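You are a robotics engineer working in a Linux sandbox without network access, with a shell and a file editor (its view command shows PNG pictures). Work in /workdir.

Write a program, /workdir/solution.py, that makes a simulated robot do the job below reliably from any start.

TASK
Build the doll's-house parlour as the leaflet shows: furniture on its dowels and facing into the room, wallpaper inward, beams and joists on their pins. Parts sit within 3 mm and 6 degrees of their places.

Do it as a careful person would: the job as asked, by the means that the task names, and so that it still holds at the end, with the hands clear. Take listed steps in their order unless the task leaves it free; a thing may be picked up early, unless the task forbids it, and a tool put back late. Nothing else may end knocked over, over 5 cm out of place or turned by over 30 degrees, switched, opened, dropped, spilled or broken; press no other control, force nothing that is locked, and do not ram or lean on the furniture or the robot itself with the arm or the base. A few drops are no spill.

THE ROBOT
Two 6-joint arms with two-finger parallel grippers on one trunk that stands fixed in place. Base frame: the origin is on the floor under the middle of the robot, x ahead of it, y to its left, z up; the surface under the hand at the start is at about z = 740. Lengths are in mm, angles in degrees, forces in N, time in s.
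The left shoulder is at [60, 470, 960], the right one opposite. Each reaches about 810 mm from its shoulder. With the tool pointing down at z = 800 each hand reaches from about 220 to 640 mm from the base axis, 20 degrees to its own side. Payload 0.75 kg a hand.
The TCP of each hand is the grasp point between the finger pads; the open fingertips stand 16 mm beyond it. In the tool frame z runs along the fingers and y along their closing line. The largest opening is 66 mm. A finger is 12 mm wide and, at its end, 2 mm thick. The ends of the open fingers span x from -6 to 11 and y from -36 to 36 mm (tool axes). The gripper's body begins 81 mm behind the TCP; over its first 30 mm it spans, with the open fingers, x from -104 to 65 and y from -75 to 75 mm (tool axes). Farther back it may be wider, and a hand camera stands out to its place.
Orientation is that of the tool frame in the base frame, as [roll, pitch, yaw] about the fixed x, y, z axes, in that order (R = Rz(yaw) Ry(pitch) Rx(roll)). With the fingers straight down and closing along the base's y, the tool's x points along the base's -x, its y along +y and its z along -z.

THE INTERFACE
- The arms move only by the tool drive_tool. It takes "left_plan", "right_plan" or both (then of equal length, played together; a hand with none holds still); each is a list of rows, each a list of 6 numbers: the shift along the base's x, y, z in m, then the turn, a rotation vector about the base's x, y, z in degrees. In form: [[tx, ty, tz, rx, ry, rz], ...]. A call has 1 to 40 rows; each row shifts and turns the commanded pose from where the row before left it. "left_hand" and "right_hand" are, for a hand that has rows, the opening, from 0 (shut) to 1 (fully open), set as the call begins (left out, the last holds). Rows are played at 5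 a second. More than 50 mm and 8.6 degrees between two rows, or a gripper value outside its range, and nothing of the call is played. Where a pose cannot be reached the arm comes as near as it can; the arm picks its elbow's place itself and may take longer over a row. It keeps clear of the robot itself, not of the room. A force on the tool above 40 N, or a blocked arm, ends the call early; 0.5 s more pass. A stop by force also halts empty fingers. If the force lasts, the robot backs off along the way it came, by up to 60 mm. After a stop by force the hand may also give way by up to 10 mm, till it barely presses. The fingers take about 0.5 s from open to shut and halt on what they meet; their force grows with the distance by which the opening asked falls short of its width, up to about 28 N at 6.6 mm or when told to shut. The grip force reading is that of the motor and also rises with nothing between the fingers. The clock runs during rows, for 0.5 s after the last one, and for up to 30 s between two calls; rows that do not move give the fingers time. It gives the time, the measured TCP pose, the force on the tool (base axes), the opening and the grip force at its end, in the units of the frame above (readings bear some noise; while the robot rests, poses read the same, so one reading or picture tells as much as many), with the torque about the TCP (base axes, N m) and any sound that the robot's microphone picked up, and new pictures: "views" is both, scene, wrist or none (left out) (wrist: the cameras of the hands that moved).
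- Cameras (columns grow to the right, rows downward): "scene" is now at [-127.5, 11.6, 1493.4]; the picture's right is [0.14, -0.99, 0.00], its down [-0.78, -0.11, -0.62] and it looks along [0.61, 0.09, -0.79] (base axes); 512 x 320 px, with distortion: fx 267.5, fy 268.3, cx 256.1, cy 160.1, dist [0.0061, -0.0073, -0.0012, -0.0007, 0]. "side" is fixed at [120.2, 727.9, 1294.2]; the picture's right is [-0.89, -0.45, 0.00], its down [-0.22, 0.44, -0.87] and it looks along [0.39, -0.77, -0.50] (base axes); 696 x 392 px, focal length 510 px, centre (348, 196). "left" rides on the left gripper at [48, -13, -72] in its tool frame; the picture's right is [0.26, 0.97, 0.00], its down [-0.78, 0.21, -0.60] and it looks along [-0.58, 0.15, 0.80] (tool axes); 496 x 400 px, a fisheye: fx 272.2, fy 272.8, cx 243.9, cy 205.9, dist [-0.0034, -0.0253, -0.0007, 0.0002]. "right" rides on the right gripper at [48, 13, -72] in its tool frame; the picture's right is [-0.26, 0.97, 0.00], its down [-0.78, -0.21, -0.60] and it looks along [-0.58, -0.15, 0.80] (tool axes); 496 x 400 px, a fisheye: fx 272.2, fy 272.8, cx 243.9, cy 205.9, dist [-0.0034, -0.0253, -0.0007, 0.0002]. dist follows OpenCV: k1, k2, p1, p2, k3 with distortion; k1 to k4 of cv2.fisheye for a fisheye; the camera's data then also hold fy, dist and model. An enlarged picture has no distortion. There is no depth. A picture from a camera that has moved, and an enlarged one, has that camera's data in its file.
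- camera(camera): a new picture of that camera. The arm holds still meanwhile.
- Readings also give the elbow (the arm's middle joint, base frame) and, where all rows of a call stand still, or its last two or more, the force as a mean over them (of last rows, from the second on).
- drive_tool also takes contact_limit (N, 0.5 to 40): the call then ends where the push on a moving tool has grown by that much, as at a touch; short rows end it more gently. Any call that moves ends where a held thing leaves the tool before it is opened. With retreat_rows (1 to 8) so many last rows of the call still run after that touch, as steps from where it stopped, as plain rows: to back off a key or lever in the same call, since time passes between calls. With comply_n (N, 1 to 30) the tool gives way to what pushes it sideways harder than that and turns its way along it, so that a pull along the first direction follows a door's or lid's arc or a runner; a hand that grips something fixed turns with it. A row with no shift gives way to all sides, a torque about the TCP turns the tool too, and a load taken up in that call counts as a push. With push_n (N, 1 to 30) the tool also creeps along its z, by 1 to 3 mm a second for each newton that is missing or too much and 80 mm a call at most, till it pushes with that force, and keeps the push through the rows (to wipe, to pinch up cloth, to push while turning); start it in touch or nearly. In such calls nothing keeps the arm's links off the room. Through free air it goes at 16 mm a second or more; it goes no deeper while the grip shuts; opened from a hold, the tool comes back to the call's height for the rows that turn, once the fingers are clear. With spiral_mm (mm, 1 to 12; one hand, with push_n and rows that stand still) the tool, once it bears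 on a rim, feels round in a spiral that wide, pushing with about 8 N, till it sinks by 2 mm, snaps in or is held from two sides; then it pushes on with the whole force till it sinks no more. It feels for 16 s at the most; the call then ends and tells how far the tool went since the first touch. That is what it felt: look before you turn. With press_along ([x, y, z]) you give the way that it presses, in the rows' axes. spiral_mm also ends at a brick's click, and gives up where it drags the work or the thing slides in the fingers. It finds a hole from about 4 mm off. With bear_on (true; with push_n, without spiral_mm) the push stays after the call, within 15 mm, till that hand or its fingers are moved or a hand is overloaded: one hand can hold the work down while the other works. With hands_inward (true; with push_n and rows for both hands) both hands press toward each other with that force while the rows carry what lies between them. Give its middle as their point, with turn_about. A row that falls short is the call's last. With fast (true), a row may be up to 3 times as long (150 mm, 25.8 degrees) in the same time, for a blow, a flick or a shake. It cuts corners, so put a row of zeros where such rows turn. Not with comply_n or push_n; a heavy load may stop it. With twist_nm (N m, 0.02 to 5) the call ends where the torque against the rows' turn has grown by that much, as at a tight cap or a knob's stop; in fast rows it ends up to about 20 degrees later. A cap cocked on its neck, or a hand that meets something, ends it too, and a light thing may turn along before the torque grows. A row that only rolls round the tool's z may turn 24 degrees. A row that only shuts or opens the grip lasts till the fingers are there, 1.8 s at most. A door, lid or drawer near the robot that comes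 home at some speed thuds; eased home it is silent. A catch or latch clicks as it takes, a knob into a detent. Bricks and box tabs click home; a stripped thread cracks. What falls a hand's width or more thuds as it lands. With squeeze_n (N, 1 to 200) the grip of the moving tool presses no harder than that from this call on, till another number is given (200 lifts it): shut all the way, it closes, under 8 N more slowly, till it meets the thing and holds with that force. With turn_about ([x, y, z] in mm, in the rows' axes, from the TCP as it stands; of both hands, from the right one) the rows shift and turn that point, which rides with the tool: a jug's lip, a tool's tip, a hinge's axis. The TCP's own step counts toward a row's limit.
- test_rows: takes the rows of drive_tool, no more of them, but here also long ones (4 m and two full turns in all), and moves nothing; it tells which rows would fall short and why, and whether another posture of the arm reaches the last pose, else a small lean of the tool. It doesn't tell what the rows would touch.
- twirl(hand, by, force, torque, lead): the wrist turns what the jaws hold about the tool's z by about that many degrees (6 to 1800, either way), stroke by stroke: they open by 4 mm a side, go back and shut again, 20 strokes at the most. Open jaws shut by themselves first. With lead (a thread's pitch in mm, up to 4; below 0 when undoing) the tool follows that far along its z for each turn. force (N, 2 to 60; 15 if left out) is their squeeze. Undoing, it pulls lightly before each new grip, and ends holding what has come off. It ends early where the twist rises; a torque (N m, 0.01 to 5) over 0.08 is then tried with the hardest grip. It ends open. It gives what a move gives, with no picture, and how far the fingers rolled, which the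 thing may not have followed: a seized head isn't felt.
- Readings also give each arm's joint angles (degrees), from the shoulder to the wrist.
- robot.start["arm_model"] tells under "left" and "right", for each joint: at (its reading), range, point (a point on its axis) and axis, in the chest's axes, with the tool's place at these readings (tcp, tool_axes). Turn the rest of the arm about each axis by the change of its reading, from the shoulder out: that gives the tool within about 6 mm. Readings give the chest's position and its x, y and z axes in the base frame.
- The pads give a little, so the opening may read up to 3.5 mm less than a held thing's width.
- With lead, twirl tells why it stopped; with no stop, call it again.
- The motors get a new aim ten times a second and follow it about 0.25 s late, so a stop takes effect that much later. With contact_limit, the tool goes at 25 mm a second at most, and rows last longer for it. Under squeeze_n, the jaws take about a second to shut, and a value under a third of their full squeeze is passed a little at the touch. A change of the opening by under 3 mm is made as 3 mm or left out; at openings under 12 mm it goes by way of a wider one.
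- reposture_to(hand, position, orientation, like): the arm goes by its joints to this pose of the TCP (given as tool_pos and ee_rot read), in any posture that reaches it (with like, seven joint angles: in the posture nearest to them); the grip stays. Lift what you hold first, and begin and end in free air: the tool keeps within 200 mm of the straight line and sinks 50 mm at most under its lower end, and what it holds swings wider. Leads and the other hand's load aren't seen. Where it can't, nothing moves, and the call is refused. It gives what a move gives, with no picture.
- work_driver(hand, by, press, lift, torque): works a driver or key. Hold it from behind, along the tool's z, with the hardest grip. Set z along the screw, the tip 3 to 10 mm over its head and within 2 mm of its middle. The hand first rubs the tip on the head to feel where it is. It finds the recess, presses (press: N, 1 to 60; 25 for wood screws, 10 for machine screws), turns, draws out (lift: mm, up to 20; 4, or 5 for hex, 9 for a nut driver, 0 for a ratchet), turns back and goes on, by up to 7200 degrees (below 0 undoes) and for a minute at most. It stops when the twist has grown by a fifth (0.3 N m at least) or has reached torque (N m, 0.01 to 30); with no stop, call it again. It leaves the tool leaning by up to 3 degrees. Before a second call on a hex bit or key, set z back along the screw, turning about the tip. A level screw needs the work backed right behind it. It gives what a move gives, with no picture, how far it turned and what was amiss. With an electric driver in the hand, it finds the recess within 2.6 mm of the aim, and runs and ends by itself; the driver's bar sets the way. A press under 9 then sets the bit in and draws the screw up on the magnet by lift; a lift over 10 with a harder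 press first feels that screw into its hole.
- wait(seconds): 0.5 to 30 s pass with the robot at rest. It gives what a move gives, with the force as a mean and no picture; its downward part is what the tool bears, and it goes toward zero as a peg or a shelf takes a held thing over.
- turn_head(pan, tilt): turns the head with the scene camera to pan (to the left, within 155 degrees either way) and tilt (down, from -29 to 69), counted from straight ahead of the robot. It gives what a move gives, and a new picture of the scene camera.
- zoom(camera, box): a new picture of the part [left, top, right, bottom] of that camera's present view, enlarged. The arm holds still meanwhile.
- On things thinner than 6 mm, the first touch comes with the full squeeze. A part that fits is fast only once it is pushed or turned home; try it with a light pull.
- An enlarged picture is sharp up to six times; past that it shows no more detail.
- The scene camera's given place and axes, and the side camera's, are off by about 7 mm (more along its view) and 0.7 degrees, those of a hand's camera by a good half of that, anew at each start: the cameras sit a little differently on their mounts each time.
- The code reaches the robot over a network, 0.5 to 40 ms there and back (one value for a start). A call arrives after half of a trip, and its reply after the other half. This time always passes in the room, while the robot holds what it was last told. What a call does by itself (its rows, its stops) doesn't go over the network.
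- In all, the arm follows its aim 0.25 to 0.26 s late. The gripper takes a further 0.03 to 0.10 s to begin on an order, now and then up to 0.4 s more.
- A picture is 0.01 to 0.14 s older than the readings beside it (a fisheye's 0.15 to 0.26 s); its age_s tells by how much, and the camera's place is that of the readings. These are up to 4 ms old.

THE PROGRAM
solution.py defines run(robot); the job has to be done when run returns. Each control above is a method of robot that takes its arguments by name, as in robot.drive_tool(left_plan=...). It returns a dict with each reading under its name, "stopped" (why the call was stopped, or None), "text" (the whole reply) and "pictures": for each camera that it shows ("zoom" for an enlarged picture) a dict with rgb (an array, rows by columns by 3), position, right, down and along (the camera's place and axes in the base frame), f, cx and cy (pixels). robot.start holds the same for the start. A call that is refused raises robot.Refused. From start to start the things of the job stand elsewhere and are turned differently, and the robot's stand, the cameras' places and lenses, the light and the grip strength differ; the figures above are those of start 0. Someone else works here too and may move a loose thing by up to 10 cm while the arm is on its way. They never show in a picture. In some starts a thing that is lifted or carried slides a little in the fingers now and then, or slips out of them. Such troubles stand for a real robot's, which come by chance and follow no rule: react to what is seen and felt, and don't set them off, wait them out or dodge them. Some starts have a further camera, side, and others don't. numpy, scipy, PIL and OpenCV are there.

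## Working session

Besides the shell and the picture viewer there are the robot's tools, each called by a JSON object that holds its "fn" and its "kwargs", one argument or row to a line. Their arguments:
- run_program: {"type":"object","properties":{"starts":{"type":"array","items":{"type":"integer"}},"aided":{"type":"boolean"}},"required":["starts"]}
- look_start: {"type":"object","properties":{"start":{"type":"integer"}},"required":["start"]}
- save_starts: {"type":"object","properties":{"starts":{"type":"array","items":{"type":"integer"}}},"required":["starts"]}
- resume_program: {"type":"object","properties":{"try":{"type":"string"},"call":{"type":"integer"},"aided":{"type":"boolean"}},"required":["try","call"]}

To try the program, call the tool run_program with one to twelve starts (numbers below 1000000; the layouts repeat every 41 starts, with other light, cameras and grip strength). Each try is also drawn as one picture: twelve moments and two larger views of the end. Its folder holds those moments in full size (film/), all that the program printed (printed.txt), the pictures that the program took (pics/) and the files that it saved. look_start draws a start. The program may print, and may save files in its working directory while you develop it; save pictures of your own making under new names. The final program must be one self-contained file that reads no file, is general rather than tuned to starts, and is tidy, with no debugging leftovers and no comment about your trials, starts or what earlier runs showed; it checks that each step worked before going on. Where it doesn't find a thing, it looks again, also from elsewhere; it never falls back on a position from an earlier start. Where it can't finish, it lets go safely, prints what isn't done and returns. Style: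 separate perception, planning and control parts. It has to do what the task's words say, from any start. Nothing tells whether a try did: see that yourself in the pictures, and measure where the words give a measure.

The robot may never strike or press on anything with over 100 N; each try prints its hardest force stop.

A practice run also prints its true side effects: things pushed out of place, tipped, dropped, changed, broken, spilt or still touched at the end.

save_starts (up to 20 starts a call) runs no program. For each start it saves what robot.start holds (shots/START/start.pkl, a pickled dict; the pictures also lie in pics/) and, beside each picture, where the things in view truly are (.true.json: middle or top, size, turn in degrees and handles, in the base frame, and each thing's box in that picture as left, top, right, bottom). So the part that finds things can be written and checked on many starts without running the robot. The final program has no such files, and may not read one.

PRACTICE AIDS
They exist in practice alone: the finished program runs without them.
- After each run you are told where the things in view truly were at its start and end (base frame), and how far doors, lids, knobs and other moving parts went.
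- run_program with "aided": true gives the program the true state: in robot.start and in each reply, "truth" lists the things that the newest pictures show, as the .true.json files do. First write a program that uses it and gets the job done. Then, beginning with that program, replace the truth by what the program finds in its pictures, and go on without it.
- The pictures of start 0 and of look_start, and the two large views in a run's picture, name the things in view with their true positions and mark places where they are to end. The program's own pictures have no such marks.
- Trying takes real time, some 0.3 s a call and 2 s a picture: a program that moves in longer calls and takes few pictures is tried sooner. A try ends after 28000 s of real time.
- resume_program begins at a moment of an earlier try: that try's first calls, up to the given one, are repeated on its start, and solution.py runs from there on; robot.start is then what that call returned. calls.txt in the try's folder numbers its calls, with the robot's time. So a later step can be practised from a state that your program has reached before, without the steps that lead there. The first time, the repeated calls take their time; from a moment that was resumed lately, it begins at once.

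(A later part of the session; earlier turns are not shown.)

```bash
cd /workdir; cat src/22_reckon.py src/23_world.py src/24_kit.py src/25_search.py src/26_eyes.py
```

```text
class Reckoning:
    """Where the kit and the hands truly are, given what the motors read.

    A Kalman filter learns the kit's place and each arm's errors (of its joints' zeros, gears
    and sag, and of its links) from what the hand cameras see. It also follows a remainder that
    holds only near the present posture.
    """

    ARM = np.r_[[1.6] * 6, [0.5] * 12, [0.3] * 6, [0.06] * 3, [0.12] * 3, [1.0] * 8, [0.5] * 3]
    FLEETING = np.r_[24:30, 38:41]

    def __init__(self, kit):
        self.first_kit, self.last = kit, {}
        self.covariance = np.diag(np.r_[12, 12, 12, 0.8, self.ARM, self.ARM] ** 2)
        self.state = np.zeros(len(self.covariance))

    @property
    def kit(self):
        return pose(self.first_kit[:3, 3] + self.state[:3], turn(self.state[3] * Z) @ self.first_kit[:3, :3])

    def _slots(self, side):
        return 4 + np.arange(len(self.ARM)) + (side < 0) * len(self.ARM)

    @staticmethod
    def _features(side, q):
        links, angle = link_poses(side, q), np.radians(q - (30, 35, 75, 0, 60, 0))
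        sag = gravity_levers(side, q) @ (1.0, 0.55, 0.4)
        bend = np.hstack([np.diag(f) for f in (np.ones(6), np.sin(angle), np.cos(angle) - 1, sag, np.ones(6))])
        return bend, np.c_[np.eye(3), links[1, :3, 2], links[2, :3, 2], links[5, :3, :3], np.eye(3)]

    def errors(self, side, q):
        """What has to be added to the joint angles, and then to the tool's position."""
        bend, shift = self._features(side, q)
        state = self.state[self._slots(side)]
        return bend @ state[:30], shift @ state[30:]

    def tool(self, side, q):
        """The tool's pose in the kit frame at these readings."""
        bend, shift = self.errors(side, q)
        return inverse(self.kit) @ shifted(forward(side, q + bend), shift)

    def readings(self, side, tool):
        """The readings at which the tool has this pose in the kit frame."""
        goal = self.kit @ tool
        q = backward(side, goal)
        for _ in range(3):
            bend, shift = self.errors(side, q)
            q = backward(side, shifted(goal, -shift)) - bend
        return q

    def arrive(self, side, q):
        kept = np.exp(-np.linalg.norm(q - self.last.get(side, q)) / 40)
        self.last[side], slots = q, self._slots(side)[self.FLEETING]
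        self.state[slots] *= kept
        self.covariance[slots] *= kept
        self.covariance[:, slots] *= kept
        self.covariance[slots, slots] += (1 - kept ** 2) * self.ARM[self.FLEETING] ** 2

    def _sensitivity(self, side, q, pivot):
        bend, shift = self._features(side, q)
        kit, H = self.kit, np.zeros((6, len(self.state)))
        H[:3, :3], H[:, 3] = -np.eye(3), -np.r_[np.radians(np.cross(Z, apply(kit, pivot) - kit[:3, 3])), Z]
        H[:, self._slots(side)] = np.c_[joint_motions(side, q + self.errors(side, q)[0], apply(kit, pivot)) @ bend,
                                        np.vstack([shift, 0 * shift])]
        return np.kron(np.eye(2), kit[:3, :3].T) @ H

    def doubt(self, side, q, pivot):
        """Covariance of the hand's pose, as a motion about pivot."""
        H = self._sensitivity(side, q, pivot)
        return H @ self.covariance @ H.T + spread_of(0.25, 0.07)

    def learn(self, side, q, pivot, twist, information):
        """Take in that the hand was seen to lie off by twist."""
        prior = self.doubt(side, q, pivot)
        gain = self.covariance @ self._sensitivity(side, q, pivot).T @ np.linalg.inv(prior)
        self.state += gain @ twist
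        self.covariance -= gain @ (prior - np.linalg.inv(np.linalg.inv(prior) + information)) @ gain.T


class Part(Body):
    """A loose part: where it is, how surely, and which hand holds it."""

    def __init__(self, kind, at, doubt):
        super().__init__(kind, SHAPES[kind], at)
        self.doubt, self.holder, self.grip, self.width, self.place = doubt, None, None, None, None


class World:
    """What is known of the bench and the arms, in the kit frame."""

    def __init__(self, kit, hands):
        self.reckoning, self.hands, self.parts = Reckoning(kit), hands, []

    def tool(self, hand):
        return self.reckoning.tool(hand.side, hand.q)

    def links(self, hand):
        bend, shift = self.reckoning.errors(hand.side, hand.q)
        return inverse(self.reckoning.kit) @ pose(shift) @ link_poses(hand.side, hand.q + bend)

    def other(self, hand):
        return next(h for h in self.hands if h is not hand)

    def load(self, hand):
        return next((part for part in self.parts if part.holder is hand), None)

    def refresh(self, _reply=None):
        for hand in self.hands:
            self.reckoning.arrive(hand.side, hand.q)
        for part in self.parts:
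            if part.holder:
                part.pose = self.tool(part.holder) @ part.grip

    def attach(self, part, hand):
        part.holder, part.grip = hand, inverse(self.tool(hand)) @ part.pose

    def finger_masks(self, hand, tool=None):
        tool = self.tool(hand) if tool is None else tool
        return [Body("finger", FINGER_MASKS[s], tool @ pose((0, s * hand.opening / 2, 0))) for s in (-1, 1)]

    def arm_masks(self, hand):
        links = self.links(hand)
        return (self.finger_masks(hand) + [Body("palm", PALM_MASKS[hand.side], links[5])]
                + [Body("link", shape, links[k]) for k, shape in LINK_MASKS.items()])


def find_kit(view):
    """The kit's pose in the frame of view.pose, from a picture of the whole bench; None if it isn't there."""
    cell = 6.0
    xs, ys = np.meshgrid(np.arange(-100, 1200, cell), np.arange(-900, 900, cell), indexing="ij")
    pixels = view.project(np.dstack([xs, ys, np.full_like(xs, 755)]))
    hues = np.ascontiguousarray(tone(view.sample(pixels))[..., 1:], np.float32)
    us, vs = np.meshgrid(np.arange(-432, 433, cell), np.arange(-432, 433, cell), indexing="ij")
    eye = np.array([0, 0, 5000.0])
    plan = Hits(FIXTURES, eye, unit(np.dstack([us, vs, 0 * us]).reshape(-1, 3) - eye))
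    pattern = np.nan_to_num(tone(plan.colour)[:, 1:]).reshape(us.shape + (2,)).astype(np.float32)
    region = ((us > MAT_X[0] - 30) & (us < MAT_X[1] + 30) & (np.abs(vs) < MAT_Y[1] + 30)).astype(np.float32)
    pattern = (pattern - pattern[region > 0].mean(0)) * region[..., None]
    best, middle = (0, None), (len(us) - 1) / 2
    for yaw in range(-90, 91, 5):
        turned = cv2.warpAffine(pattern, cv2.getRotationMatrix2D((middle, middle), yaw, 1), us.shape)
        _, score, _, (column, row) = cv2.minMaxLoc(cv2.matchTemplate(hues, turned, cv2.TM_CCORR))
        if score > best[0]:
            best = score, upright(xs[row, 0] + middle * cell, ys[0, column] + middle * cell, 750, yaw)
    if best[1] is None:
        return None
    read = view.pose
    view.pose = inverse(best[1]) @ read

    def move(M):
        view.pose = inverse(M) @ view.pose

    fit = align(lambda: [Outline(view, FIXTURES)], move, np.zeros(3), spread_of(9, (0.7, 0.7, 2)), rounds=6)
    if fit is None or fit.share < 0.4:
        return None
    level = turn(yaw_of(read @ inverse(view.pose)) * Z)
    return pose(read[:3, 3] - level @ view.pose[:3, 3], level)


# ======================================================================================
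# Perception: finding parts wherever and however they lie
# ======================================================================================

def resting_turns(kind):
    """The rotations in which a part can rest on a level surface, one of each set that look alike."""
    shape, kept = SHAPES[kind], np.zeros((0, 3, 3))
    planes = np.unique(ConvexHull(shape.points).equations.round(5), axis=0)
    step = min(np.degrees(9 / shape.radius), 15)
    for plane in sorted(planes, key=lambda p: p[2]):
        height = -plane[:3] @ shape.centre - plane[3]
        slant = np.linalg.norm(np.cross(planes[:, :3], plane[:3]), axis=1)
        margins = -(planes[:, :3] @ (shape.centre + height * plane[:3]) + planes[:, 3])[slant > 0.01] / slant[slant > 0.01]
        if margins.min() > 0.08 * height:
            down = Rotation.align_vectors([-Z], [plane[:3]])[0].as_matrix()
            for yaw in np.linspace(0, 360, 4 * int(90 / step + 1), endpoint=False):
                alike = turn(yaw * Z) @ down @ SYMMETRIES[kind][:, :3, :3]
                if not (np.einsum("aij,bij->ab", kept, alike) > 1 + 2 * np.cos(np.radians(0.7 * step))).any():
                    kept = np.vstack([kept, alike[:1]])
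    return kept


RESTING_TURNS = Book(resting_turns)


def surface(bodies, xy, way=1):
    """Heights at which some bodies are first met from above (or from below); nan where they aren't."""
    eye = np.r_[xy.mean(0), 4000 * way]
    rays = unit(np.c_[xy, np.zeros(len(xy))] - eye)
    hits = Hits(bodies, eye, rays)
    return np.where(hits.body >= 0, eye[2] + hits.distance * rays[:, 2], np.nan)


def settled(shape, at, ground, tipping=0.0):
    """The poses into which a part would sink on the ground; more than one if it is near tipping."""
    corners, centre = apply(at, shape.points), apply(at, shape.centre)
    low, high = corners.min(0), corners.max(0)
    xy = np.array(list(itertools.product(*[np.arange(low[k] + 0.4, high[k], 1.7) for k in (0, 1)])))
    lift = np.nan_to_num(surface(ground, xy), nan=BENCH_TOP) - surface([Body("", shape, at)], xy, -1)
    cloud = np.c_[xy - centre[:2], lift][np.isfinite(lift)]
    planes = ConvexHull(np.vstack([cloud, cloud[::7] - 99 * Z]), qhull_options="QJ").equations
    planes = planes[planes[:, 2] > 0.85]
    poses = [shifted(at, cloud[:, 2].max() * Z)] if not len(planes) else []
    for offset in tipping * np.array([(0, 0), (1, 0), (-1, 0), (0, 1), (0, -1)] if len(planes) else np.zeros((0, 2))):
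        plane = planes[(-(planes[:, :2] @ offset + planes[:, 3]) / planes[:, 2]).argmin()]
        tilt = np.degrees(np.cross(Z, plane[:3])) if plane[2] < 0.9995 else np.zeros(3)
        rest = motion(np.r_[0, 0, -plane[3] / plane[2], tilt], centre) @ at
        if all(np.linalg.norm(gap(rest, other)) > 4 for other in poses):
            poses.append(rest)
    return poses


def likeness(seen, expected):
    """From 0 to 1: how well tones match, allowing for light and shade."""
    light = np.maximum(np.abs(seen[..., 0] - expected[..., 0] + 0.12) - 0.33, 0) / 0.25
    warmth = seen[..., 1:] - expected[..., 1:]
    return np.exp(-0.5 * (light ** 2 + (warmth[..., 0] / 0.075) ** 2 + ((warmth[..., 1] - warmth[..., 0]) / 0.1) ** 2))


class Evidence:
    """What a view shows beyond the things already known, for trying out guesses at a part's pose."""

    DIRECTIONS = np.array([(np.cos(a), np.sin(a)) for a in np.arange(8) * np.pi / 8], np.float32)

    def __init__(self, view, known):
        self.view, size = view, tuple(view.size.tolist())
        grid = np.stack(np.meshgrid(*[np.arange(0.5, n, 2) for n in size]), -1)
        hits = Hits(list(known) + view.masks, view.pose[:3, 3], view.rays(grid.reshape(-1, 2)))

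        def image(values):
            return cv2.resize(np.float32(values).reshape(*grid.shape[:2], -1), size, interpolation=cv2.INTER_NEAREST)

        tones = tone(cv2.GaussianBlur(view.rgb, (0, 0), 0.9)).astype(np.float32)
        self.tones, expected = tones, tone(hits.colour)
        misfit = view.sample(grid, tones).reshape(-1, 3) - expected
        on_mat, on_bench = ((hits.albedo == colour).all(1) & (hits.normal[:, 2] > 0.9) for colour in (GREEN, BENCH))
        tint = np.median(misfit[on_mat if on_mat.sum() > 300 else hits.body >= 0], 0)
        if on_bench.sum() > 300:
            expected[on_bench] += np.median(misfit[on_bench], 0) - tint
        self.tones, expected = tones - np.float32(tint), image(np.nan_to_num(expected))
        near = [np.roll(expected, shift, (0, 1)) for shift in ((0, 0), (2, 0), (-2, 0), (0, 2), (0, -2))]
        self.explained = np.max([likeness(self.tones, tones) for tones in near], 0)
        self.shaded = np.maximum(self.explained, 0.6 * likeness(self.tones, expected + np.float32((-0.6, 0.01, 0.02))))
        self.depth = image(np.where(hits.trust > 0, hits.distance, 0) * view.inside(grid.reshape(-1, 2)))
        self.on_ground = image((hits.body >= 0) & (hits.trust > 0) & (hits.normal[:, 2] > -0.5))
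        self.known_edges = cv2.dilate(np.float32(np.abs(cv2.Laplacian(expected, -1)).max(2) > 0.1), np.ones((5, 5)))
        slopes = np.stack([cv2.Sobel(tones * np.float32((1, 1.5, 1)), -1, *order) for order in ((1, 0), (0, 1))], -1) / 8
        power = ((slopes @ self.DIRECTIONS.T) ** 2).sum(2)
        total = (slopes ** 2).sum((2, 3))[..., None] + 1e-9
        self.edges = np.float32((power / total) ** 3 * total / (total + 0.035 ** 2) * (1 - 0.4 * self.known_edges[..., None]))
        self.widened = {}

    def _scale(self, point):
        return self.view.focal[0] / np.linalg.norm(point - self.view.pose[:3, 3])

    def at_height(self, pixels, height):
        rays, eye = self.view.rays(pixels), self.view.pose[:3, 3]
        return eye + rays * (height - eye[2]) / np.minimum(rays[..., 2:], -0.05)

    def spots(self, shape, count):
        """(Strength, point) where something of a part's colours shows that nothing known accounts for."""
        colours = np.unique(shape.colours, axis=0)
        fits = np.max([likeness(self.tones, tone(c * shade)) for c in colours for shade in (1, SHADE)], 0)
        busy = cv2.blur(self.edges.max(2) * (1 - self.known_edges), (5, 5))
        strange = np.maximum(1 - self.shaded, 1.5 * np.maximum(busy - 0.25, 0)) * self.on_ground
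        scale = self._scale(self.at_height(self.view.size / 2, 0))
        heat, found = cv2.GaussianBlur(np.float32(fits * strange), (0, 0), 9 * scale), []
        for _ in range(count):
            _, strength, _, pixel = cv2.minMaxLoc(heat)
            found.append((strength, self.at_height(pixel, 10)))
            cv2.circle(heat, pixel, int(0.9 * shape.radius * scale), 0, -1)
        return found

    def test(self, shape, at, reach=0.0, step=1.0):
        """The best (score, pose) of a part moved across the view by up to reach mm, at steps of that size."""
        view, body = self.view, Body("", shape, at)
        scale, corners = self._scale(body.middle), view.project(apply(at, shape.points))
        if not view.inside(corners, -reach * scale).any() or corners.min() < -2000:
            return 0.0, at
        pitch = shape.radius / 11
        outline = Outline(view, [body], (), max(pitch * scale, 2), 160)
        inner = np.stack(np.meshgrid(*[np.arange(a, b, pitch * scale) for a, b in zip(corners.min(0), corners.max(0))]), -1).reshape(-1, 2)
        hits = Hits([body], view.pose[:3, 3], view.rays(inner))
        inner, distance, tones = inner[hits.body == 0], hits.distance[hits.body == 0], tone(hits.colour[hits.body == 0])
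        steps = np.arange(-(reach // step), reach // step + 1) * step * scale
        shifts = np.stack(np.meshgrid(steps, steps), -1).reshape(-1, 1, 2)
        width = 2 * int(0.6 * step * scale + 0.7) + 1
        if width not in self.widened:
            self.widened[width] = cv2.dilate(self.edges, np.ones((width, width)))

        def look(pixels, distances):
            columns, rows = np.clip(np.rint(pixels + shifts), 0, view.size - 1).astype(int).transpose(2, 0, 1)
            return rows, columns, self.depth[rows, columns] > distances - 6 - 0.7 * min(reach, 20)

        rows, columns, seen = look(inner, distance)
        colour = ((likeness(self.tones[rows, columns], np.float32(tones)) - self.shaded[rows, columns]) * seen).sum(1)
        rows, columns, seen = look(outline.pixels, outline.distance)
        edges = self.widened[width][rows, columns, np.abs(outline.across @ self.DIRECTIONS.T).argmax(1)]
        scores = (colour + 1.6 * ((edges - 0.22 - 0.012 * width) * seen) @ np.sqrt(outline.trust)) / 100
        pixel = view.project(body.middle) + shifts[scores.argmax(), 0]
        return scores.max(), shifted(at, self.at_height(pixel, body.middle[2]) - body.middle) if reach else at

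    def guesses(self, kind, spot, ground):
        """The few likeliest poses of a part about some point, each resting on the ground."""
        shape, eye = SHAPES[kind], self.view.pose[:3, 3]
        level = np.nan_to_num(surface(ground, spot[None, :2]), nan=BENCH_TOP)[0].clip(BENCH_TOP, FLOOR_TOP)
        tried = []
        for R in RESTING_TURNS[kind]:
            middle = self.at_height(self.view.project(spot), level + (R @ shape.middle)[2] - (shape.points @ R[2]).min())
            tried.append(self.test(shape, pose(middle - R @ shape.middle, R), 0.75 * shape.radius, max(shape.radius / 18, 2)))
        tried = [self.test(shape, at, shape.radius / 7, 1.2) for _, at in sorted(tried, key=lambda t: -t[0])[:30]]
        found = []
        for _, at in sorted(tried, key=lambda t: -t[0])[:9]:
            for _ in range(2):
                middle = apply(at, shape.middle)
                rise = apply(settled(shape, at, ground)[0], shape.middle)[2] - middle[2]
                at = shifted(at, (eye - middle) * np.clip(rise, -15, 15) / (eye - middle)[2])
            for rest in settled(shape, at, ground, 6):
                found += [self.test(shape, turned, 4, 1) for turned in
                          (motion(np.r_[0, 0, 0, angle * Z], apply(rest, shape.middle)) @ rest for angle in np.array([-1, 0, 1]) * 170 / shape.radius)]
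        return distinct(kind, found, 5)


def difference(kind, A, B):
    """How far a part's corners lie apart at two poses, its symmetries allowed for."""
    shape = SHAPES[kind]
    corners = np.c_[brick(*zip(shape.low, shape.high)), np.ones(8)].T
    return np.linalg.norm(A @ corners - B @ SYMMETRIES[kind] @ corners, axis=1).max(1).min()


def distinct(kind, scored, count):
    """The best of some (score, pose) that differ from each other."""
    kept = []
    for score, at in sorted(scored, key=lambda entry: -entry[0]):
        if len(kept) < count and all(difference(kind, at, other) > 7 for _, other in kept):
            kept.append((score, at))
    return kept


class Eyes:
    """Takes pictures, and corrects the world by them."""

    def __init__(self, link, world, head_view):
        self.link, self.world, self.head_view = link, world, head_view
        self.head_view.doubt = repivot(spread_of((1, 1, 2), 0.15), np.zeros(3), head_view.pose[:3, 3])
        self.mounts, self.lenses = {}, {}

    def calibrate(self, hand, replies):
        """Find how a hand's camera sits on it, from pictures of its fingers at several openings."""
        views = [View(reply["pictures"][hand.name]) for reply in replies]
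        given = inverse(hand.read_tool) @ views[-1].read_pose
        fingers = [[Body("finger", FINGERS[s], pose((0, s * reply[hand.name + "_opening"] / 2, 0))) for s in (-1, 1)]
                   for reply in replies]
        for view in views:
            view.pose = given

        def move(M):
            for view in views:
                view.pose = inverse(M) @ view.pose

        fit = align(lambda: [Outline(v, f, (), 3) for v, f in zip(views, fingers)], move, given[:3, 3], spread_of(4, 0.4), 6)
        good = fit is not None and fit.share > 0.4
        self.mounts[hand], self.lenses[hand] = views[0].pose if good else given, views[0]
        return good

    def _settle(self, view, doubt, others, carried=()):
        """Correct a view's pose by the fixtures in it. Returns the Fit, or None if they don't show."""
        before, view.doubt = view.pose, doubt
        fit = locate_camera(view, FIXTURES, others, doubt, carried)
        if fit is None or fit.count < 20 or fit.share < 0.3:
            view.pose = before
            return None
        view.doubt = np.linalg.inv(np.linalg.inv(doubt) + fit.information / 4)
        return fit

    def from_hand(self, hand, reply=None):
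        """A view from a hand's camera; this also corrects the reckoning of that arm."""
        world = self.world
        view = View((reply or self.link.call("camera", camera=hand.name))["pictures"][hand.name])
        view.pose = before = world.tool(hand) @ self.mounts[hand]
        load, pivot = world.load(hand), before[:3, 3]
        carried = world.finger_masks(hand) + ([Body(load.name, load.shape, load.pose)] if load else [])
        others = [p for p in world.parts if p is not load] + world.arm_masks(world.other(hand))
        fit = self._settle(view, world.reckoning.doubt(hand.side, hand.q, pivot), others, carried)
        if fit:
            world.reckoning.learn(hand.side, hand.q, pivot, gap(before, view.pose), fit.information / 8)
            world.refresh()
        view.masks = world.finger_masks(hand) + world.arm_masks(world.other(hand))
        return view

    def from_head(self, points, border=12):
        """An enlarged view from the head, of the region round some points."""
        head, world = self.head_view, self.world
        pixels = head.project(points)
        half = max((np.ptp(pixels, axis=0) / 2 + border) / head.size).clip(0.5 / 5.5, 0.5) * head.size
        middle = np.clip((pixels.min(0) + pixels.max(0)) / 2, half, head.size - half)
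        reply = self.link.call("zoom", camera="scene", box=np.rint(np.r_[middle - half, middle + half]).astype(int).tolist())
        view = View(reply["pictures"]["zoom"])
        view.pose = head.pose @ inverse(head.read_pose) @ view.read_pose
        view.masks = [mask for hand in world.hands for mask in world.arm_masks(hand)]
        self._settle(view, head.doubt, world.parts + view.masks)
        return view

    def _outline(self, view, part):
        return Outline(view, [part], FIXTURES + [p for p in self.world.parts if p is not part] + view.masks, 3.0, 500)

    def measure(self, part, views, doubt=None):
        """Correct a part's pose by some views. Returns the Fit, or None if they don't show the part there."""
        before, pivot = part.pose, part.middle

        def move(M):
            part.pose = M @ part.pose

        fit = align(lambda: [self._outline(view, part) for view in views], move, pivot,
                    part.doubt if doubt is None else doubt, slack_of=lambda view: view.slack(pivot))
        if fit is None or fit.count < 12 or fit.share < 0.35:
            part.pose = before
            return None
        if part.holder:
            self.world.attach(part, part.holder)
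        return fit

    def _information(self, view, part):
        """What a view would tell of a part's pose, as an inverse covariance about its middle."""
        outline = self._outline(view, part)
        J = outline.jacobian(part.middle)
        gram = (J.T * outline.trust * np.clip(np.nan_to_num(np.abs(outline.step).max(1), nan=0.2) / 0.5, 0, 1) ** 2) @ J / 2
        return np.linalg.inv(np.eye(6) + gram @ view.slack(part.middle)) @ gram

    def best_vantage(self, hand, vantages, part, views):
        """Of some (cost, tool pose), the pose from which a hand's camera adds most to the views of a part's foot."""
        world, low, high = self.world, part.shape.low, part.shape.high
        known = np.linalg.inv(spread_of(2, 2)) + sum(self._information(view, part) for view in views)
        feet = apply(part.pose, [(low[0], 0, low[2]), (high[0], 0, low[2])])

        def blur(vantage):
            cost, tool = vantage
            view, fingers = copy.copy(self.lenses[hand]), world.finger_masks(hand, tool)
            view.pose, view.masks = tool @ self.mounts[hand], fingers + world.arm_masks(world.other(hand))
            J = Outline(view, FIXTURES, world.parts + view.masks, 16, 150).jacobian(view.pose[:3, 3])
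            view.doubt = np.linalg.inv(np.linalg.inv(spread_of(1, 0.25)) + J.T @ J / 3)
            doubt = np.linalg.inv(known + self._information(view, part))
            return sum(np.sqrt(np.diag(repivot(doubt, part.middle, foot))[:3] @ (1, 1, 0.4)) for foot in feet) + 0.03 * cost

        return min(vantages, key=blur)[1]
```

```bash
cd /workdir; cat src/30_paths.py src/31_grasps.py src/33_plans.py
```

```text
# ======================================================================================
# Planning: clearance and paths
# ======================================================================================

SURROUNDINGS = [(np.array([brick((0, 60), both(300), (0, 330))], float), pose((155, 0, BENCH_TOP), turn(24 * Y))),
                (np.array([brick((60, 340), (440, 660), (BENCH_TOP, 50)),
                           brick((140, 340), (-640, -460), (BENCH_TOP, 35))], float), np.eye(4))]


class Obstacles:
    """Boxes to keep clear of, from a list of (corners of pieces, pose)."""

    def __init__(self, groups):
        low = np.vstack([corners.min(1) for corners, _ in groups])
        high = np.vstack([corners.max(1) for corners, _ in groups])
        poses = np.array([T for corners, T in groups for _ in corners])
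        self.half, self.axes = (high - low) / 2, poses[:, :3, :3]
        self.centre = np.einsum("kij,kj->ki", self.axes, (low + high) / 2) + poses[:, :3, 3]
        self.extent = np.einsum("kij,kj->ki", np.abs(self.axes), self.half)

    def clearance(self, pieces, poses, cap):
        """For each pose, the least gap (at most cap) between the pieces and the boxes."""
        corners = np.einsum("nij,mcj->nmci", poses[:, :3, :3], pieces, optimize=True) + poses[:, None, None, :3, 3]
        low, high = corners.min(2), corners.max(2)
        near = np.flatnonzero(((self.centre + self.extent > low.min((0, 1)) - cap)
                               & (self.centre - self.extent < high.max((0, 1)) + cap)).all(1))
        apart = np.maximum(np.abs((low + high)[:, :, None] / 2 - self.centre[near])
                           - (high - low)[:, :, None] / 2 - self.extent[near], 0)
        n, m, k = np.nonzero((apart ** 2).sum(-1) < cap ** 2)
        least, k = np.full(len(poses), float(cap)), near[k]
        if len(n):
            c = ((corners[n, m] - self.centre[k, None]) @ self.axes[k]).astype(np.float32)
            edges = c[:, [2, 1, 4, 5, 6, 7]] - c[:, [0, 0, 0, 1, 2, 3]]
            faces = np.cross(edges[:, [0, 0, 0, 1, 1]], edges[:, [1, 2, 5, 2, 5]])
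            own = np.eye(3, dtype=np.float32)
            axes = np.concatenate([faces, np.broadcast_to(own, (len(c), 3, 3)),
                                   np.cross(edges[:, :, None], own).reshape(-1, 18, 3)], 1)
            length = np.linalg.norm(axes, axis=2)
            shadow = c @ axes.transpose(0, 2, 1)
            gaps = np.maximum(shadow.min(1), -shadow.max(1)) - (np.abs(axes) @ self.half[k, :, None])[..., 0]
            np.minimum.at(least, n, np.where(length > 1e-3, gaps / (length + 1e-9), -np.inf).max(1))
        return least


class Space:
    """The room that one arm has, with what it carries. Its joint angles are the true ones."""

    def __init__(self, side, kit, bend, obstacles, opening, load=None):
        self.side, self.kit, self.bend, self.obstacles = side, kit, bend, obstacles
        self.pieces = hand_pieces(side, opening)
        if load is not None:
            self.pieces = np.vstack([self.pieces, load])

    def joints(self, tools):
        return backward(self.side, self.kit @ tools)

    def tools(self, q):
        return inverse(self.kit) @ forward(self.side, q)

    def reaches(self, q, margin=0.0):
        return within_limits(q - self.bend, margin) & (q[..., 2] > JOINT_LOW[2] - 2 + margin)

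    def clearance(self, q, cap=40):
        links = inverse(self.kit) @ link_poses(self.side, np.atleast_2d(q))
        return np.minimum(self.obstacles.clearance(self.pieces, links[:, 5], cap),
                          self.obstacles.clearance(FOREARM, links[:, 2], cap))

    def strides(self, q):
        """How far the hand's quickest corner goes between postures."""
        tools = forward(self.side, q)
        corners = np.einsum("nij,cj->nci", tools[:, :3, :3], self.pieces[:, [0, 3, 5, 6]].reshape(-1, 3))
        return np.linalg.norm(np.diff(corners + tools[:, None, :3, 3], axis=0), axis=2).max(1)

    def line(self, a, b, step=10):
        """Postures from a to b, straight in the joints."""
        length = self.strides(np.linspace(a, b, 5)).sum()
        return np.linspace(a, b, int(length / step) + 2)

    def straight(self, a, b, step=5):
        """Postures that take the tool straight from pose a to pose b."""
        count = int(np.linalg.norm(gap(a, b) * (1, 1, 1, 2, 2, 2)) / step) + 2
        return self.joints(np.array([blend(a, b, share) for share in np.linspace(0, 1, count)]))

    def _ways_out(self, q):
        """Short ways from a posture into freer air: up, back along the fingers, or some of each."""
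        tool, ways = self.tools(q), [q[None]]
        inward = unit((apply(inverse(self.kit), SHOULDER * (1, self.side, 1)) - tool[:3, 3]) * (1, 1, 0))
        for rise, back in ((50, 0), (110, 0), (170, 0), (40, 50), (110, 60), (0, 60)):
            for pull in (0, 15, 40, 80):
                way = self.straight(tool, shifted(tool, rise * Z - back * tool[:3, 2] + pull * inward), 12)
                if self.reaches(way[2:]).all() and np.abs(np.diff(way, axis=0)).max() < 15:
                    ways.append(way)
                    break
        return ways

    def _weigh(self, way, least):
        """A way, its clearances, and a cost for its time and its narrows."""
        clear = self.clearance(way)
        cost = self.strides(way) @ (1 / pace_for(clear[1:]) + np.maximum(1 - clear[1:] / 14, 0) ** 2)
        return way, clear, cost if clear.min() >= least else np.inf

    def route(self, start, goal):
        """A clear way between two postures and its clearances, or None."""
        ends = self.clearance(np.array([start, goal]))
        best = self._weigh(self.line(start, goal), min(ends.min() - 1.2, 3))
        if best[2] < 1.3 * self.strides(best[0]).sum() / pace_for(40) + 6:
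            return best[:2]
        outs, ins = ([w for w in (self._weigh(way, min(end - 1.2, 2)) for way in self._ways_out(q)) if w[2] < np.inf]
                     for q, end in zip((start, goal), ends))
        pairs = sorted(itertools.product(outs, ins), key=lambda p: p[0][2] + p[1][2] - 1.2 * (p[0][1][-1] + p[1][1][-1]))
        random = np.random.default_rng(1)
        for attempt in range(90 if pairs else 0):
            a, b = pairs[attempt % min(len(pairs), 10)]
            stops = [a[0][-1], b[0][-1]]
            if attempt >= 6:
                via = np.mean(stops, 0) + (0, -18, 0, 0, 0, 0) + random.normal(size=6) * (8, 10, 10, 20, 15, 30)
                stops.insert(1, np.clip(via, JOINT_LOW + 8, JOINT_HIGH - 8))
            middle = self._weigh(np.vstack([self.line(p, q)[1:] for p, q in zip(stops, stops[1:])]),
                                 min(a[1][-1] - 1.2, b[1][-1] - 1.2, 6))
            if a[2] + middle[2] + b[2] < best[2]:
                best = (np.vstack([a[0], middle[0], b[0][-2::-1]]), np.r_[a[1], middle[1], b[1][-2::-1]], a[2] + middle[2] + b[2])
            if attempt >= 3 and best[2] < a[2] + b[2] + 25 + 2 * attempt:
                break
        return best[:2] if best[2] < np.inf else None


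def pace_for(clearance):
    """Millimetres a row at which the soft arm still keeps to its path closely enough."""
    return np.clip(1.3 * np.asarray(clearance, float), 6, 52)


# ======================================================================================
# Planning: where the parts go, and how they can be held
# ======================================================================================

class Place:
    """Where a part of some kind belongs.

    Entry is how far above its seat it begins to engage, early how far above the seat it may
    be let go (being guided by then), and supports are the places of the parts that take it.
    """

    def __init__(self, kind, at, entry, early=0, supports=()):
        self.kind, self.pose, self.entry, self.early, self.supports = kind, at, entry, early, supports
        self.part = None


def leaflet_steps():
    """The places, grouped in the steps of the leaflet."""
    def on_dowels(kind, x, y, yaw):
        return Place(kind, upright(x, y, FLOOR_TOP, yaw), 6.5)

    def spanning(kind, a, b, z, yaw, entry, early):
        x, y = (a.pose[:2, 3] + b.pose[:2, 3]) / 2
        return Place(kind, upright(x, y, z, yaw), entry, early, (a, b))

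    posts = back_left, back_right, front_left, front_right = [
        Place("post", upright(x, y, FLOOR_TOP, -90), 11) for x, y in SOCKETS]
    eaves = FLOOR_TOP + POST_HEIGHT
    beams = [spanning("beam", back_left, back_right, eaves, -90, 11, 5),
             spanning("beam", front_left, front_right, eaves, -90, 11, 5)]
    return [[on_dowels("fireplace", 52, 0, -90), on_dowels("dresser", 52, 61, -90), on_dowels("clock", 53, -63, -90)],
            [on_dowels("table", -18, 32, -90), on_dowels("armchair", -14, -42, -125)],
            posts,
            [spanning("long wall", back_left, back_right, FLOOR_TOP, -90, POST_HEIGHT, 40)],
            [spanning("window wall", back_left, front_left, FLOOR_TOP, 0, POST_HEIGHT, 40),
             spanning("door wall", back_right, front_right, FLOOR_TOP, 180, POST_HEIGHT, 40)],
            beams,
            [Place("joist", upright(0, y, eaves + BEAM_HEIGHT, 0), 9.4, 3, beams) for y in (36, -36)]]


def wall_pinches(half, clear):
    return [(1, both(half), both(2), (90, 107.6))] + [(1, (clear * s, half * s), both(2), (0, 107.6)) for s in (-1, 1)]


# For each kind: the closing axis, and the block between two faces that the pads can bear on.
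PINCHES = {
    "clock": [(k, both(9.9), both(6.8), (64.4, 84.9)) for k in (0, 1)]
             + [(k, both(7.4), (-5.2, 6.2), (22, 64.4)) for k in (0, 1)],
    "fireplace": [(0, both(26), (-4.9, 8.9), (8.2, 48.2))] + [(k, both(28), both(8.95), (48.2, 51.8)) for k in (0, 1)]
                 + [(1, (16 * s, 26 * s), (-4.9, 8.9), (8.2, 48.2)) for s in (-1, 1)],
    "dresser": [(0, both(23), (-1.8, 8.9), (36, 79)), (1, both(23), (-1.8, 8.9), (36, 76)),
                (1, both(23), (-4.85, 8.9), (76.2, 78.9))] + [(k, both(23), both(8.9), (0, 36)) for k in (0, 1)],
    "armchair": [(0, both(16.8), both(15), (0, 27)), (0, both(16.8), (9.7, 15.3), (20, 43)), (1, both(16), (9.2, 15.8), (28, 43))],
    "table": [(0, both(21), both(3), (26, 33)), (0, both(13.65), both(3), (0, 7.9)), (2, (8, 20), both(8), (26, 33))],
    "post": [(0, both(8.75), both(8.75), (0, POST_HEIGHT))],
    "long wall": wall_pinches(94.3, 64), "door wall": wall_pinches(59.2, 29), "window wall": wall_pinches(59.2, 29),
    "beam": [(k, (0, 108.8), both(9), (0, BEAM_HEIGHT)) for k in (1, 2)],
    "joist": [(k, (0, 74), both(6.5), (0, 8.7)) for k in (1, 2)]}

PAD = np.array([3.0, 0, 6.5])
PAD_POINTS = np.array([(x, 0, z) for x in np.linspace(-1, 8, 7) for z in np.linspace(-0.5, 13.5, 10)])


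class Grasps:
    """The ways to hold a kind of part: tool poses in its frame, their widths and a cost for weakness.

    Grasps of one family differ only by a symmetry of the part.
    """

    def __init__(self, kind):
        own = Obstacles([(SHAPES[kind].blocks, np.eye(4))])
        found = [self._on_block(own, axis, np.sort(spans, axis=1)) for axis, *spans in PINCHES[kind]]
        poses, width, cost = (np.concatenate(c) for c in zip(*found))
        copies = len(SYMMETRIES[kind])
        self.poses = (SYMMETRIES[kind][:, None] @ poses).reshape(-1, 4, 4)
        self.width, self.cost, self.families = np.tile(width, copies), np.tile(cost, copies), len(poses)

    @staticmethod
    def _on_block(own, axis, spans):
        closing, across = np.eye(3)[axis], np.eye(3)[axis - 1]
        steps = [[span.mean()] if k == axis else
                 np.linspace(*span + (3, -3), int(np.clip(np.ptp(span) / 7, 1, 8)) * 2 - 1) if np.ptp(span) > 13 else
                 span.mean() + np.array([-3.5, 0, 3.5]) for k, span in enumerate(spans)]
        turns = [np.c_[np.cross(y, z), y, z] for y in (closing, -closing)
                 for z in [turn(angle * closing) @ across for angle in range(0, 360, 10)]]
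        poses = np.array([pose(spot - R @ PAD, R) for spot in itertools.product(*steps) for R in turns])
        pads = PAD_POINTS @ poses[:, :3, :3].transpose(0, 2, 1) + poses[:, None, :3, 3]
        bears = ((pads > spans[:, 0] - 0.3) & (pads < spans[:, 1] + 0.3)).all(2)
        count = bears.sum(1) + 1e-9
        spread = np.linalg.norm(PAD_POINTS - (bears @ PAD_POINTS / count[:, None])[:, None], axis=2)
        strength = (spread * bears).sum(1) / count
        good = (count > 13) & (strength > 2.3)
        poses, cost, width = poses[good], (0.8 * (5 - strength) + 1.5 * (1 - count / len(PAD_POINTS)))[good], np.ptp(spans[axis])
        fingers = hand_pieces(1, width + 1)[:4]
        palm = np.vstack([hand_pieces(side, 0)[4:] for side in (-1, 1)])
        free = own.clearance(palm, poses, 10) > 8
        for nudge in ((1.5, 0, 1.5), (-1.5, 0, 0), (0, 0, -12)):
            free[free] = own.clearance(fingers, poses[free] @ pose(nudge), 1) > 0.2
        return poses[free], np.full(free.sum(), width), cost[free]


GRASPS = Book(Grasps)


# ======================================================================================
# Planning: which hand holds a part how, and where the hands meet and look from
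# ======================================================================================

PLAY, STAND_OFF, HOVER = 14.0, 34.0, 5.0


def strain(side, q, bend):
    """A cost for postures near the arm's limits, infinite beyond them."""
    room = np.minimum(q - bend - JOINT_LOW, JOINT_HIGH - q + bend)
    room[..., 2] = np.minimum(q[..., 2] - JOINT_LOW[2], room[..., 2] - 8)
    cost = (np.maximum(1 - room / (10, 9, 26, 20, 18, 20), 0) ** 2 * (4, 4, 5, 4, 4, 4)).sum(-1)
    return np.where((room > (2, 0.8, 1.5, 4, 3, 4)).all(-1), cost, np.inf)


def crowding(clearance, least=2.2):
    return np.where(clearance > least, 5 * np.maximum(1 - (clearance - least) / 8, 0) ** 2, np.inf)


def varied(poses, cost, count, apart=9.0):
    """Indices of cheap poses that differ from each other."""
    marks = np.c_[poses[:, :3, 3], 28 * poses[:, :3, 2], 10 * poses[:, :3, 0]]
    cost, chosen = cost.copy(), []
    while len(chosen) < count and np.isfinite(cost.min()):
        chosen.append(cost.argmin())
        distance = np.linalg.norm(marks - marks[chosen[-1]], axis=1)
        cost += np.where(distance < apart, np.inf, 0.5 * np.exp(-distance / 18))
    return np.array(chosen, int)


class Hold:
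    """One hand's grasp on a part: the tool's pose in the part's frame."""

    def __init__(self, hand, grasp, width):
        self.hand, self.grasp, self.width = hand, grasp, width

    @property
    def opening(self):
        return min(self.width + PLAY, FULL_OPENING)


class Planner:
    def __init__(self, world):
        self.world = world

    def obstacles(self, ignore=(), arm=None):
        """The fixtures, the parts but for some, and maybe an arm."""
        things = FIXTURES + [p for p in self.world.parts if p not in ignore]
        groups = [(thing.shape.blocks, thing.pose) for thing in things] + SURROUNDINGS
        if arm:
            links = self.world.links(arm)
            groups += [(hand_blocks(arm.side, arm.opening), links[5]), (FOREARM, links[2]), (UPPER_LINK, links[1])]
        return Obstacles(groups)

    def space(self, hand, obstacles=None, opening=None):
        """The room for a hand, by default as things stand now."""
        world, load = self.world, self.world.load(hand)
        bend, shift = world.reckoning.errors(hand.side, hand.q)
        carried = apply(load.grip, load.shape.blocks) if load and obstacles is None else None
        return Space(hand.side, shifted(world.reckoning.kit, -shift), bend,
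                     obstacles or self.obstacles([load], world.other(hand)),
                     hand.opening if opening is None else opening, carried)

    def _rate(self, hand, obstacles, at, grasps, widths, stations):
        """Costs of grasps on a part at a pose. A station is (rise, way back, play of the fingers)."""
        space, cost = self.space(hand, obstacles), np.zeros(len(grasps))
        postures = [space.joints(pose(rise * Z) @ at @ grasps @ pose(-back * Z)) for rise, back, _ in stations]
        for q in postures:
            cost = np.maximum(cost, strain(hand.side, q, space.bend))
            cost[np.abs(q - postures[0]).max(1) > 70] = np.inf
        clear = np.full(len(grasps), 10.0)
        for width, (q, (_, _, play)) in itertools.product(np.unique(widths), zip(postures, stations)):
            chosen = np.flatnonzero((widths == width) & np.isfinite(cost) & (clear > 2))
            if len(chosen):
                space.pieces = hand_pieces(hand.side, min(width + play, FULL_OPENING))
                clear[chosen] = np.minimum(clear[chosen], space.clearance(q[chosen], 10))
        return cost + crowding(clear)

    def picking(self, hand, part):
        """The cost of each grasp for picking a part up where it is."""
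        grasps = GRASPS[part.name]
        stations = [(0, 0, PLAY), (0, 14, PLAY), (0, STAND_OFF, PLAY), (14, 0, 0), (28, 4, 0)]
        cost = self._rate(hand, self.obstacles([part]), part.pose, grasps.poses, grasps.width, stations)
        return cost + 0.6 * grasps.cost + 0.012 * np.linalg.norm(grasps.poses[:, :3, 3] - part.shape.middle, axis=1)

    def setting(self, hand, part, place, grasps, widths):
        """For grasps on a part: the cost of setting it in its place, and how early it has to be let go."""
        obstacles, top = self.obstacles([part]), place.entry + HOVER + 3
        cost, rises = np.full(len(grasps), np.inf), np.zeros(len(grasps))
        for early in np.unique(place.early * np.array([0, 0.35, 0.65, 1])):
            open_ = np.flatnonzero(~np.isfinite(cost))
            stations = [(early, 0, 7), (early + 1, 14, 7), (early + 3, 28, 7), ((early + top) / 2, 0, 0), (top, 0, 0)]
            rate = self._rate(hand, obstacles, place.pose, grasps[open_], widths[open_], stations)
            cost[open_], rises[open_] = rate + (early > 0) * (2 + 2 * early / max(place.early, 1)), early
        pads = (grasps @ np.r_[PAD, 1])[:, :3]
        lever = np.linalg.norm(np.cross(pads * (1, 1, 0), Z) * grasps[:, :3, 1], axis=1)
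        return cost + 0.035 * lever + 0.008 * np.linalg.norm(pads - part.shape.middle, axis=1), rises

    def _finishing(self, hand, part, place):
        """The cost of each listed grasp for the last stage, with the part turned whichever way suits."""
        grasps = GRASPS[part.name]
        cost = self.setting(hand, part, place, grasps.poses, grasps.width)[0].reshape(-1, grasps.families)
        return np.tile(cost.min(0), len(cost)) + grasps.cost

    def finish(self, part, place):
        """How the hand that holds a part can set it: (cost, its pose there, how early it is let go)."""
        turns = SYMMETRIES[part.name]
        cost, early = self.setting(part.holder, part, place, turns @ inverse(part.grip), np.full(len(turns), part.width))
        return cost.min(), place.pose @ turns[cost.argmin()], early[cost.argmin()]

    def _fitting(self, giver, taker, grasps, widths):
        """The cost, for lack of room between the hands, of each grasp by which the taker may take over."""
        blocks = hand_blocks(giver.hand.side, giver.opening - 4)
        obstacles = Obstacles([(blocks, giver.grasp), (blocks, giver.grasp @ pose(-25 * Z))])
        clear = np.full(len(grasps), 14.0)
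        for width, back in itertools.product(np.unique(widths), (0, 20)):
            chosen = np.flatnonzero((widths == width) & (clear > 4))
            if len(chosen):
                pieces = hand_pieces(taker.side, min(width + PLAY, FULL_OPENING))
                clear[chosen] = np.minimum(clear[chosen], obstacles.clearance(pieces, grasps[chosen] @ pose(-back * Z), 14))
        return crowding(clear, 5) + 1.5 * np.maximum(grasps[:, :3, 2] @ giver.grasp[:3, 2] - 0.1, 0)

    def chains(self, part, place):
        """Sequences of holds that take a part to its place, cheapest first, as (cost, holds)."""
        grasps, hands = GRASPS[part.name], self.world.hands

        def holds(hand, cost, count):
            return [(cost[k], Hold(hand, grasps.poses[k], grasps.width[k])) for k in varied(grasps.poses, cost, count)]

        ends = {hand: self._finishing(hand, part, place) for hand in hands}
        if part.holder:
            found, firsts = [], [(0, Hold(part.holder, inverse(part.grip), part.width))]
        else:
            picks = {hand: self.picking(hand, part) for hand in hands}
            found = [(cost, [hold]) for hand in hands for cost, hold in holds(hand, picks[hand] + ends[hand], 3)]
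            firsts = [entry for hand in hands for entry in holds(hand, picks[hand] + 0.4 * grasps.cost, 14)]
        lasts = {hand: varied(grasps.poses, ends[hand], 400 if part.holder else 90, 4 if part.holder else 7) for hand in hands}

        def extend(cost, chain, chosen, rest, count):
            taker = self.world.other(chain[-1].hand)
            total = np.full(len(grasps.poses), np.inf)
            total[chosen] = cost + 3.5 + rest[chosen] + self._fitting(chain[-1], taker, grasps.poses[chosen], grasps.width[chosen])
            return [(c, chain + [hold]) for c, hold in holds(taker, total, count)]

        def close(cost, chain):
            taker = self.world.other(chain[-1].hand)
            return extend(cost, chain, lasts[taker], ends[taker], 3)

        found += [entry for cost, hold in firsts for entry in close(cost, [hold])]
        if min([cost for cost, _ in found], default=np.inf) > 11:
            between = varied(grasps.poses, grasps.cost, 250)
            for cost, hold in sorted(firsts, key=lambda entry: entry[0])[:8]:
                if len(lasts[hold.hand]):
                    found += [entry for link in extend(cost, [hold], between, grasps.cost, 30 if part.holder else 8)
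                              for entry in close(*link)]
        return sorted(found, key=lambda entry: entry[0])

    def meeting(self, part, giver, taker):
        """A pose of the part, low over the mat, at which one hold can pass to the other; or None."""
        turns = Rotation.random(1500, random_state=0).as_matrix()
        spots = np.array(list(itertools.product((-150, -90), (-90, 0, 90), (110, 170, 240))))
        poses = np.tile(np.eye(4), (len(turns) * len(spots), 1, 1))
        poses[:, :3, :3] = np.repeat(turns, len(spots), 0)
        middle = (giver.grasp[:3, 3] + taker.grasp[:3, 3]) / 2
        poses[:, :3, 3] = np.tile(spots, (len(turns), 1)) - poses[:, :3, :3] @ middle
        obstacles = self.obstacles([part])
        cost, postures = np.tile(spots[:, 2] / 70, len(turns)) + 0.7 * (1 - poses[:, 2, 2]), []
        for hold, back in itertools.product((giver, taker), (0, STAND_OFF + 15)):
            space = self.space(hold.hand, obstacles, hold.opening)
            q = space.joints(poses @ hold.grasp @ pose(-back * Z))
            cost += strain(hold.hand.side, q, space.bend) + ((q[:, 3] / 150) ** 2 + (q[:, 5] / 190) ** 2 + ((q[:, 4] - 60) / 70) ** 2) / 2
            postures.append((space, q))
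        best = np.argsort(cost)[:400]
        best = best[np.isfinite(cost[best])]
        if not len(best):
            return None
        clear = obstacles.clearance(part.shape.blocks, poses[best], 30)
        for space, q in postures:
            clear = np.minimum(clear, space.clearance(q[best], 30))
        cost = cost[best] + crowding(clear / 3, 6)
        return poses[best[cost.argmin()]] if np.isfinite(cost.min()) else None

    def plan(self, part, place):
        """The cheapest workable (cost, holds, meeting poses) for a part, or None."""
        for cost, chain in self.chains(part, place)[:12]:
            meetings = [self.meeting(part, a, b) for a, b in zip(chain, chain[1:])]
            if all(at is not None for at in meetings):
                return cost, chain, meetings
        return None

    def vantages(self, hand, focus, keep_clear):
        """Some (cost, tool pose) from which a hand's camera looks at a point, clear of the other hand's poses."""
        camera, gaze = np.array([48, -13 * hand.side, -72]), turn((-7 * hand.side, -15, 0))
        poses = []
        for heading, dip, roll in itertools.product(range(0, 360, 20), (18, 32, 46, 62), (0, -50, 50, -100, 100)):
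            R = turn(heading * Z) @ turn((dip - 90) * Y) @ np.diag([-1.0, 1, -1]) @ turn(roll * Z)
            poses += [pose(focus - distance * R[:, 2] - R @ gaze.T @ camera, R @ gaze.T) for distance in (155, 200, 260)]
        poses, other = np.array(poses), self.world.other(hand)
        space = self.space(hand)
        q = space.joints(poses)
        cost = strain(hand.side, q, space.bend) + np.linalg.norm(q - hand.q, axis=1) / 150
        cost[q[:, 2] < 25] = np.inf
        chosen = np.flatnonzero(np.isfinite(cost))
        if len(chosen):
            blocks = hand_blocks(other.side, other.opening + PLAY)
            ahead = Obstacles([(blocks, tool) for tool in keep_clear]).clearance(space.pieces, poses[chosen], 40)
            cost[chosen] += crowding(np.minimum(space.clearance(q[chosen]), ahead - 8) / 3, 6)
        return [(cost[k], poses[k]) for k in varied(poses, cost, 22, 40)]
```

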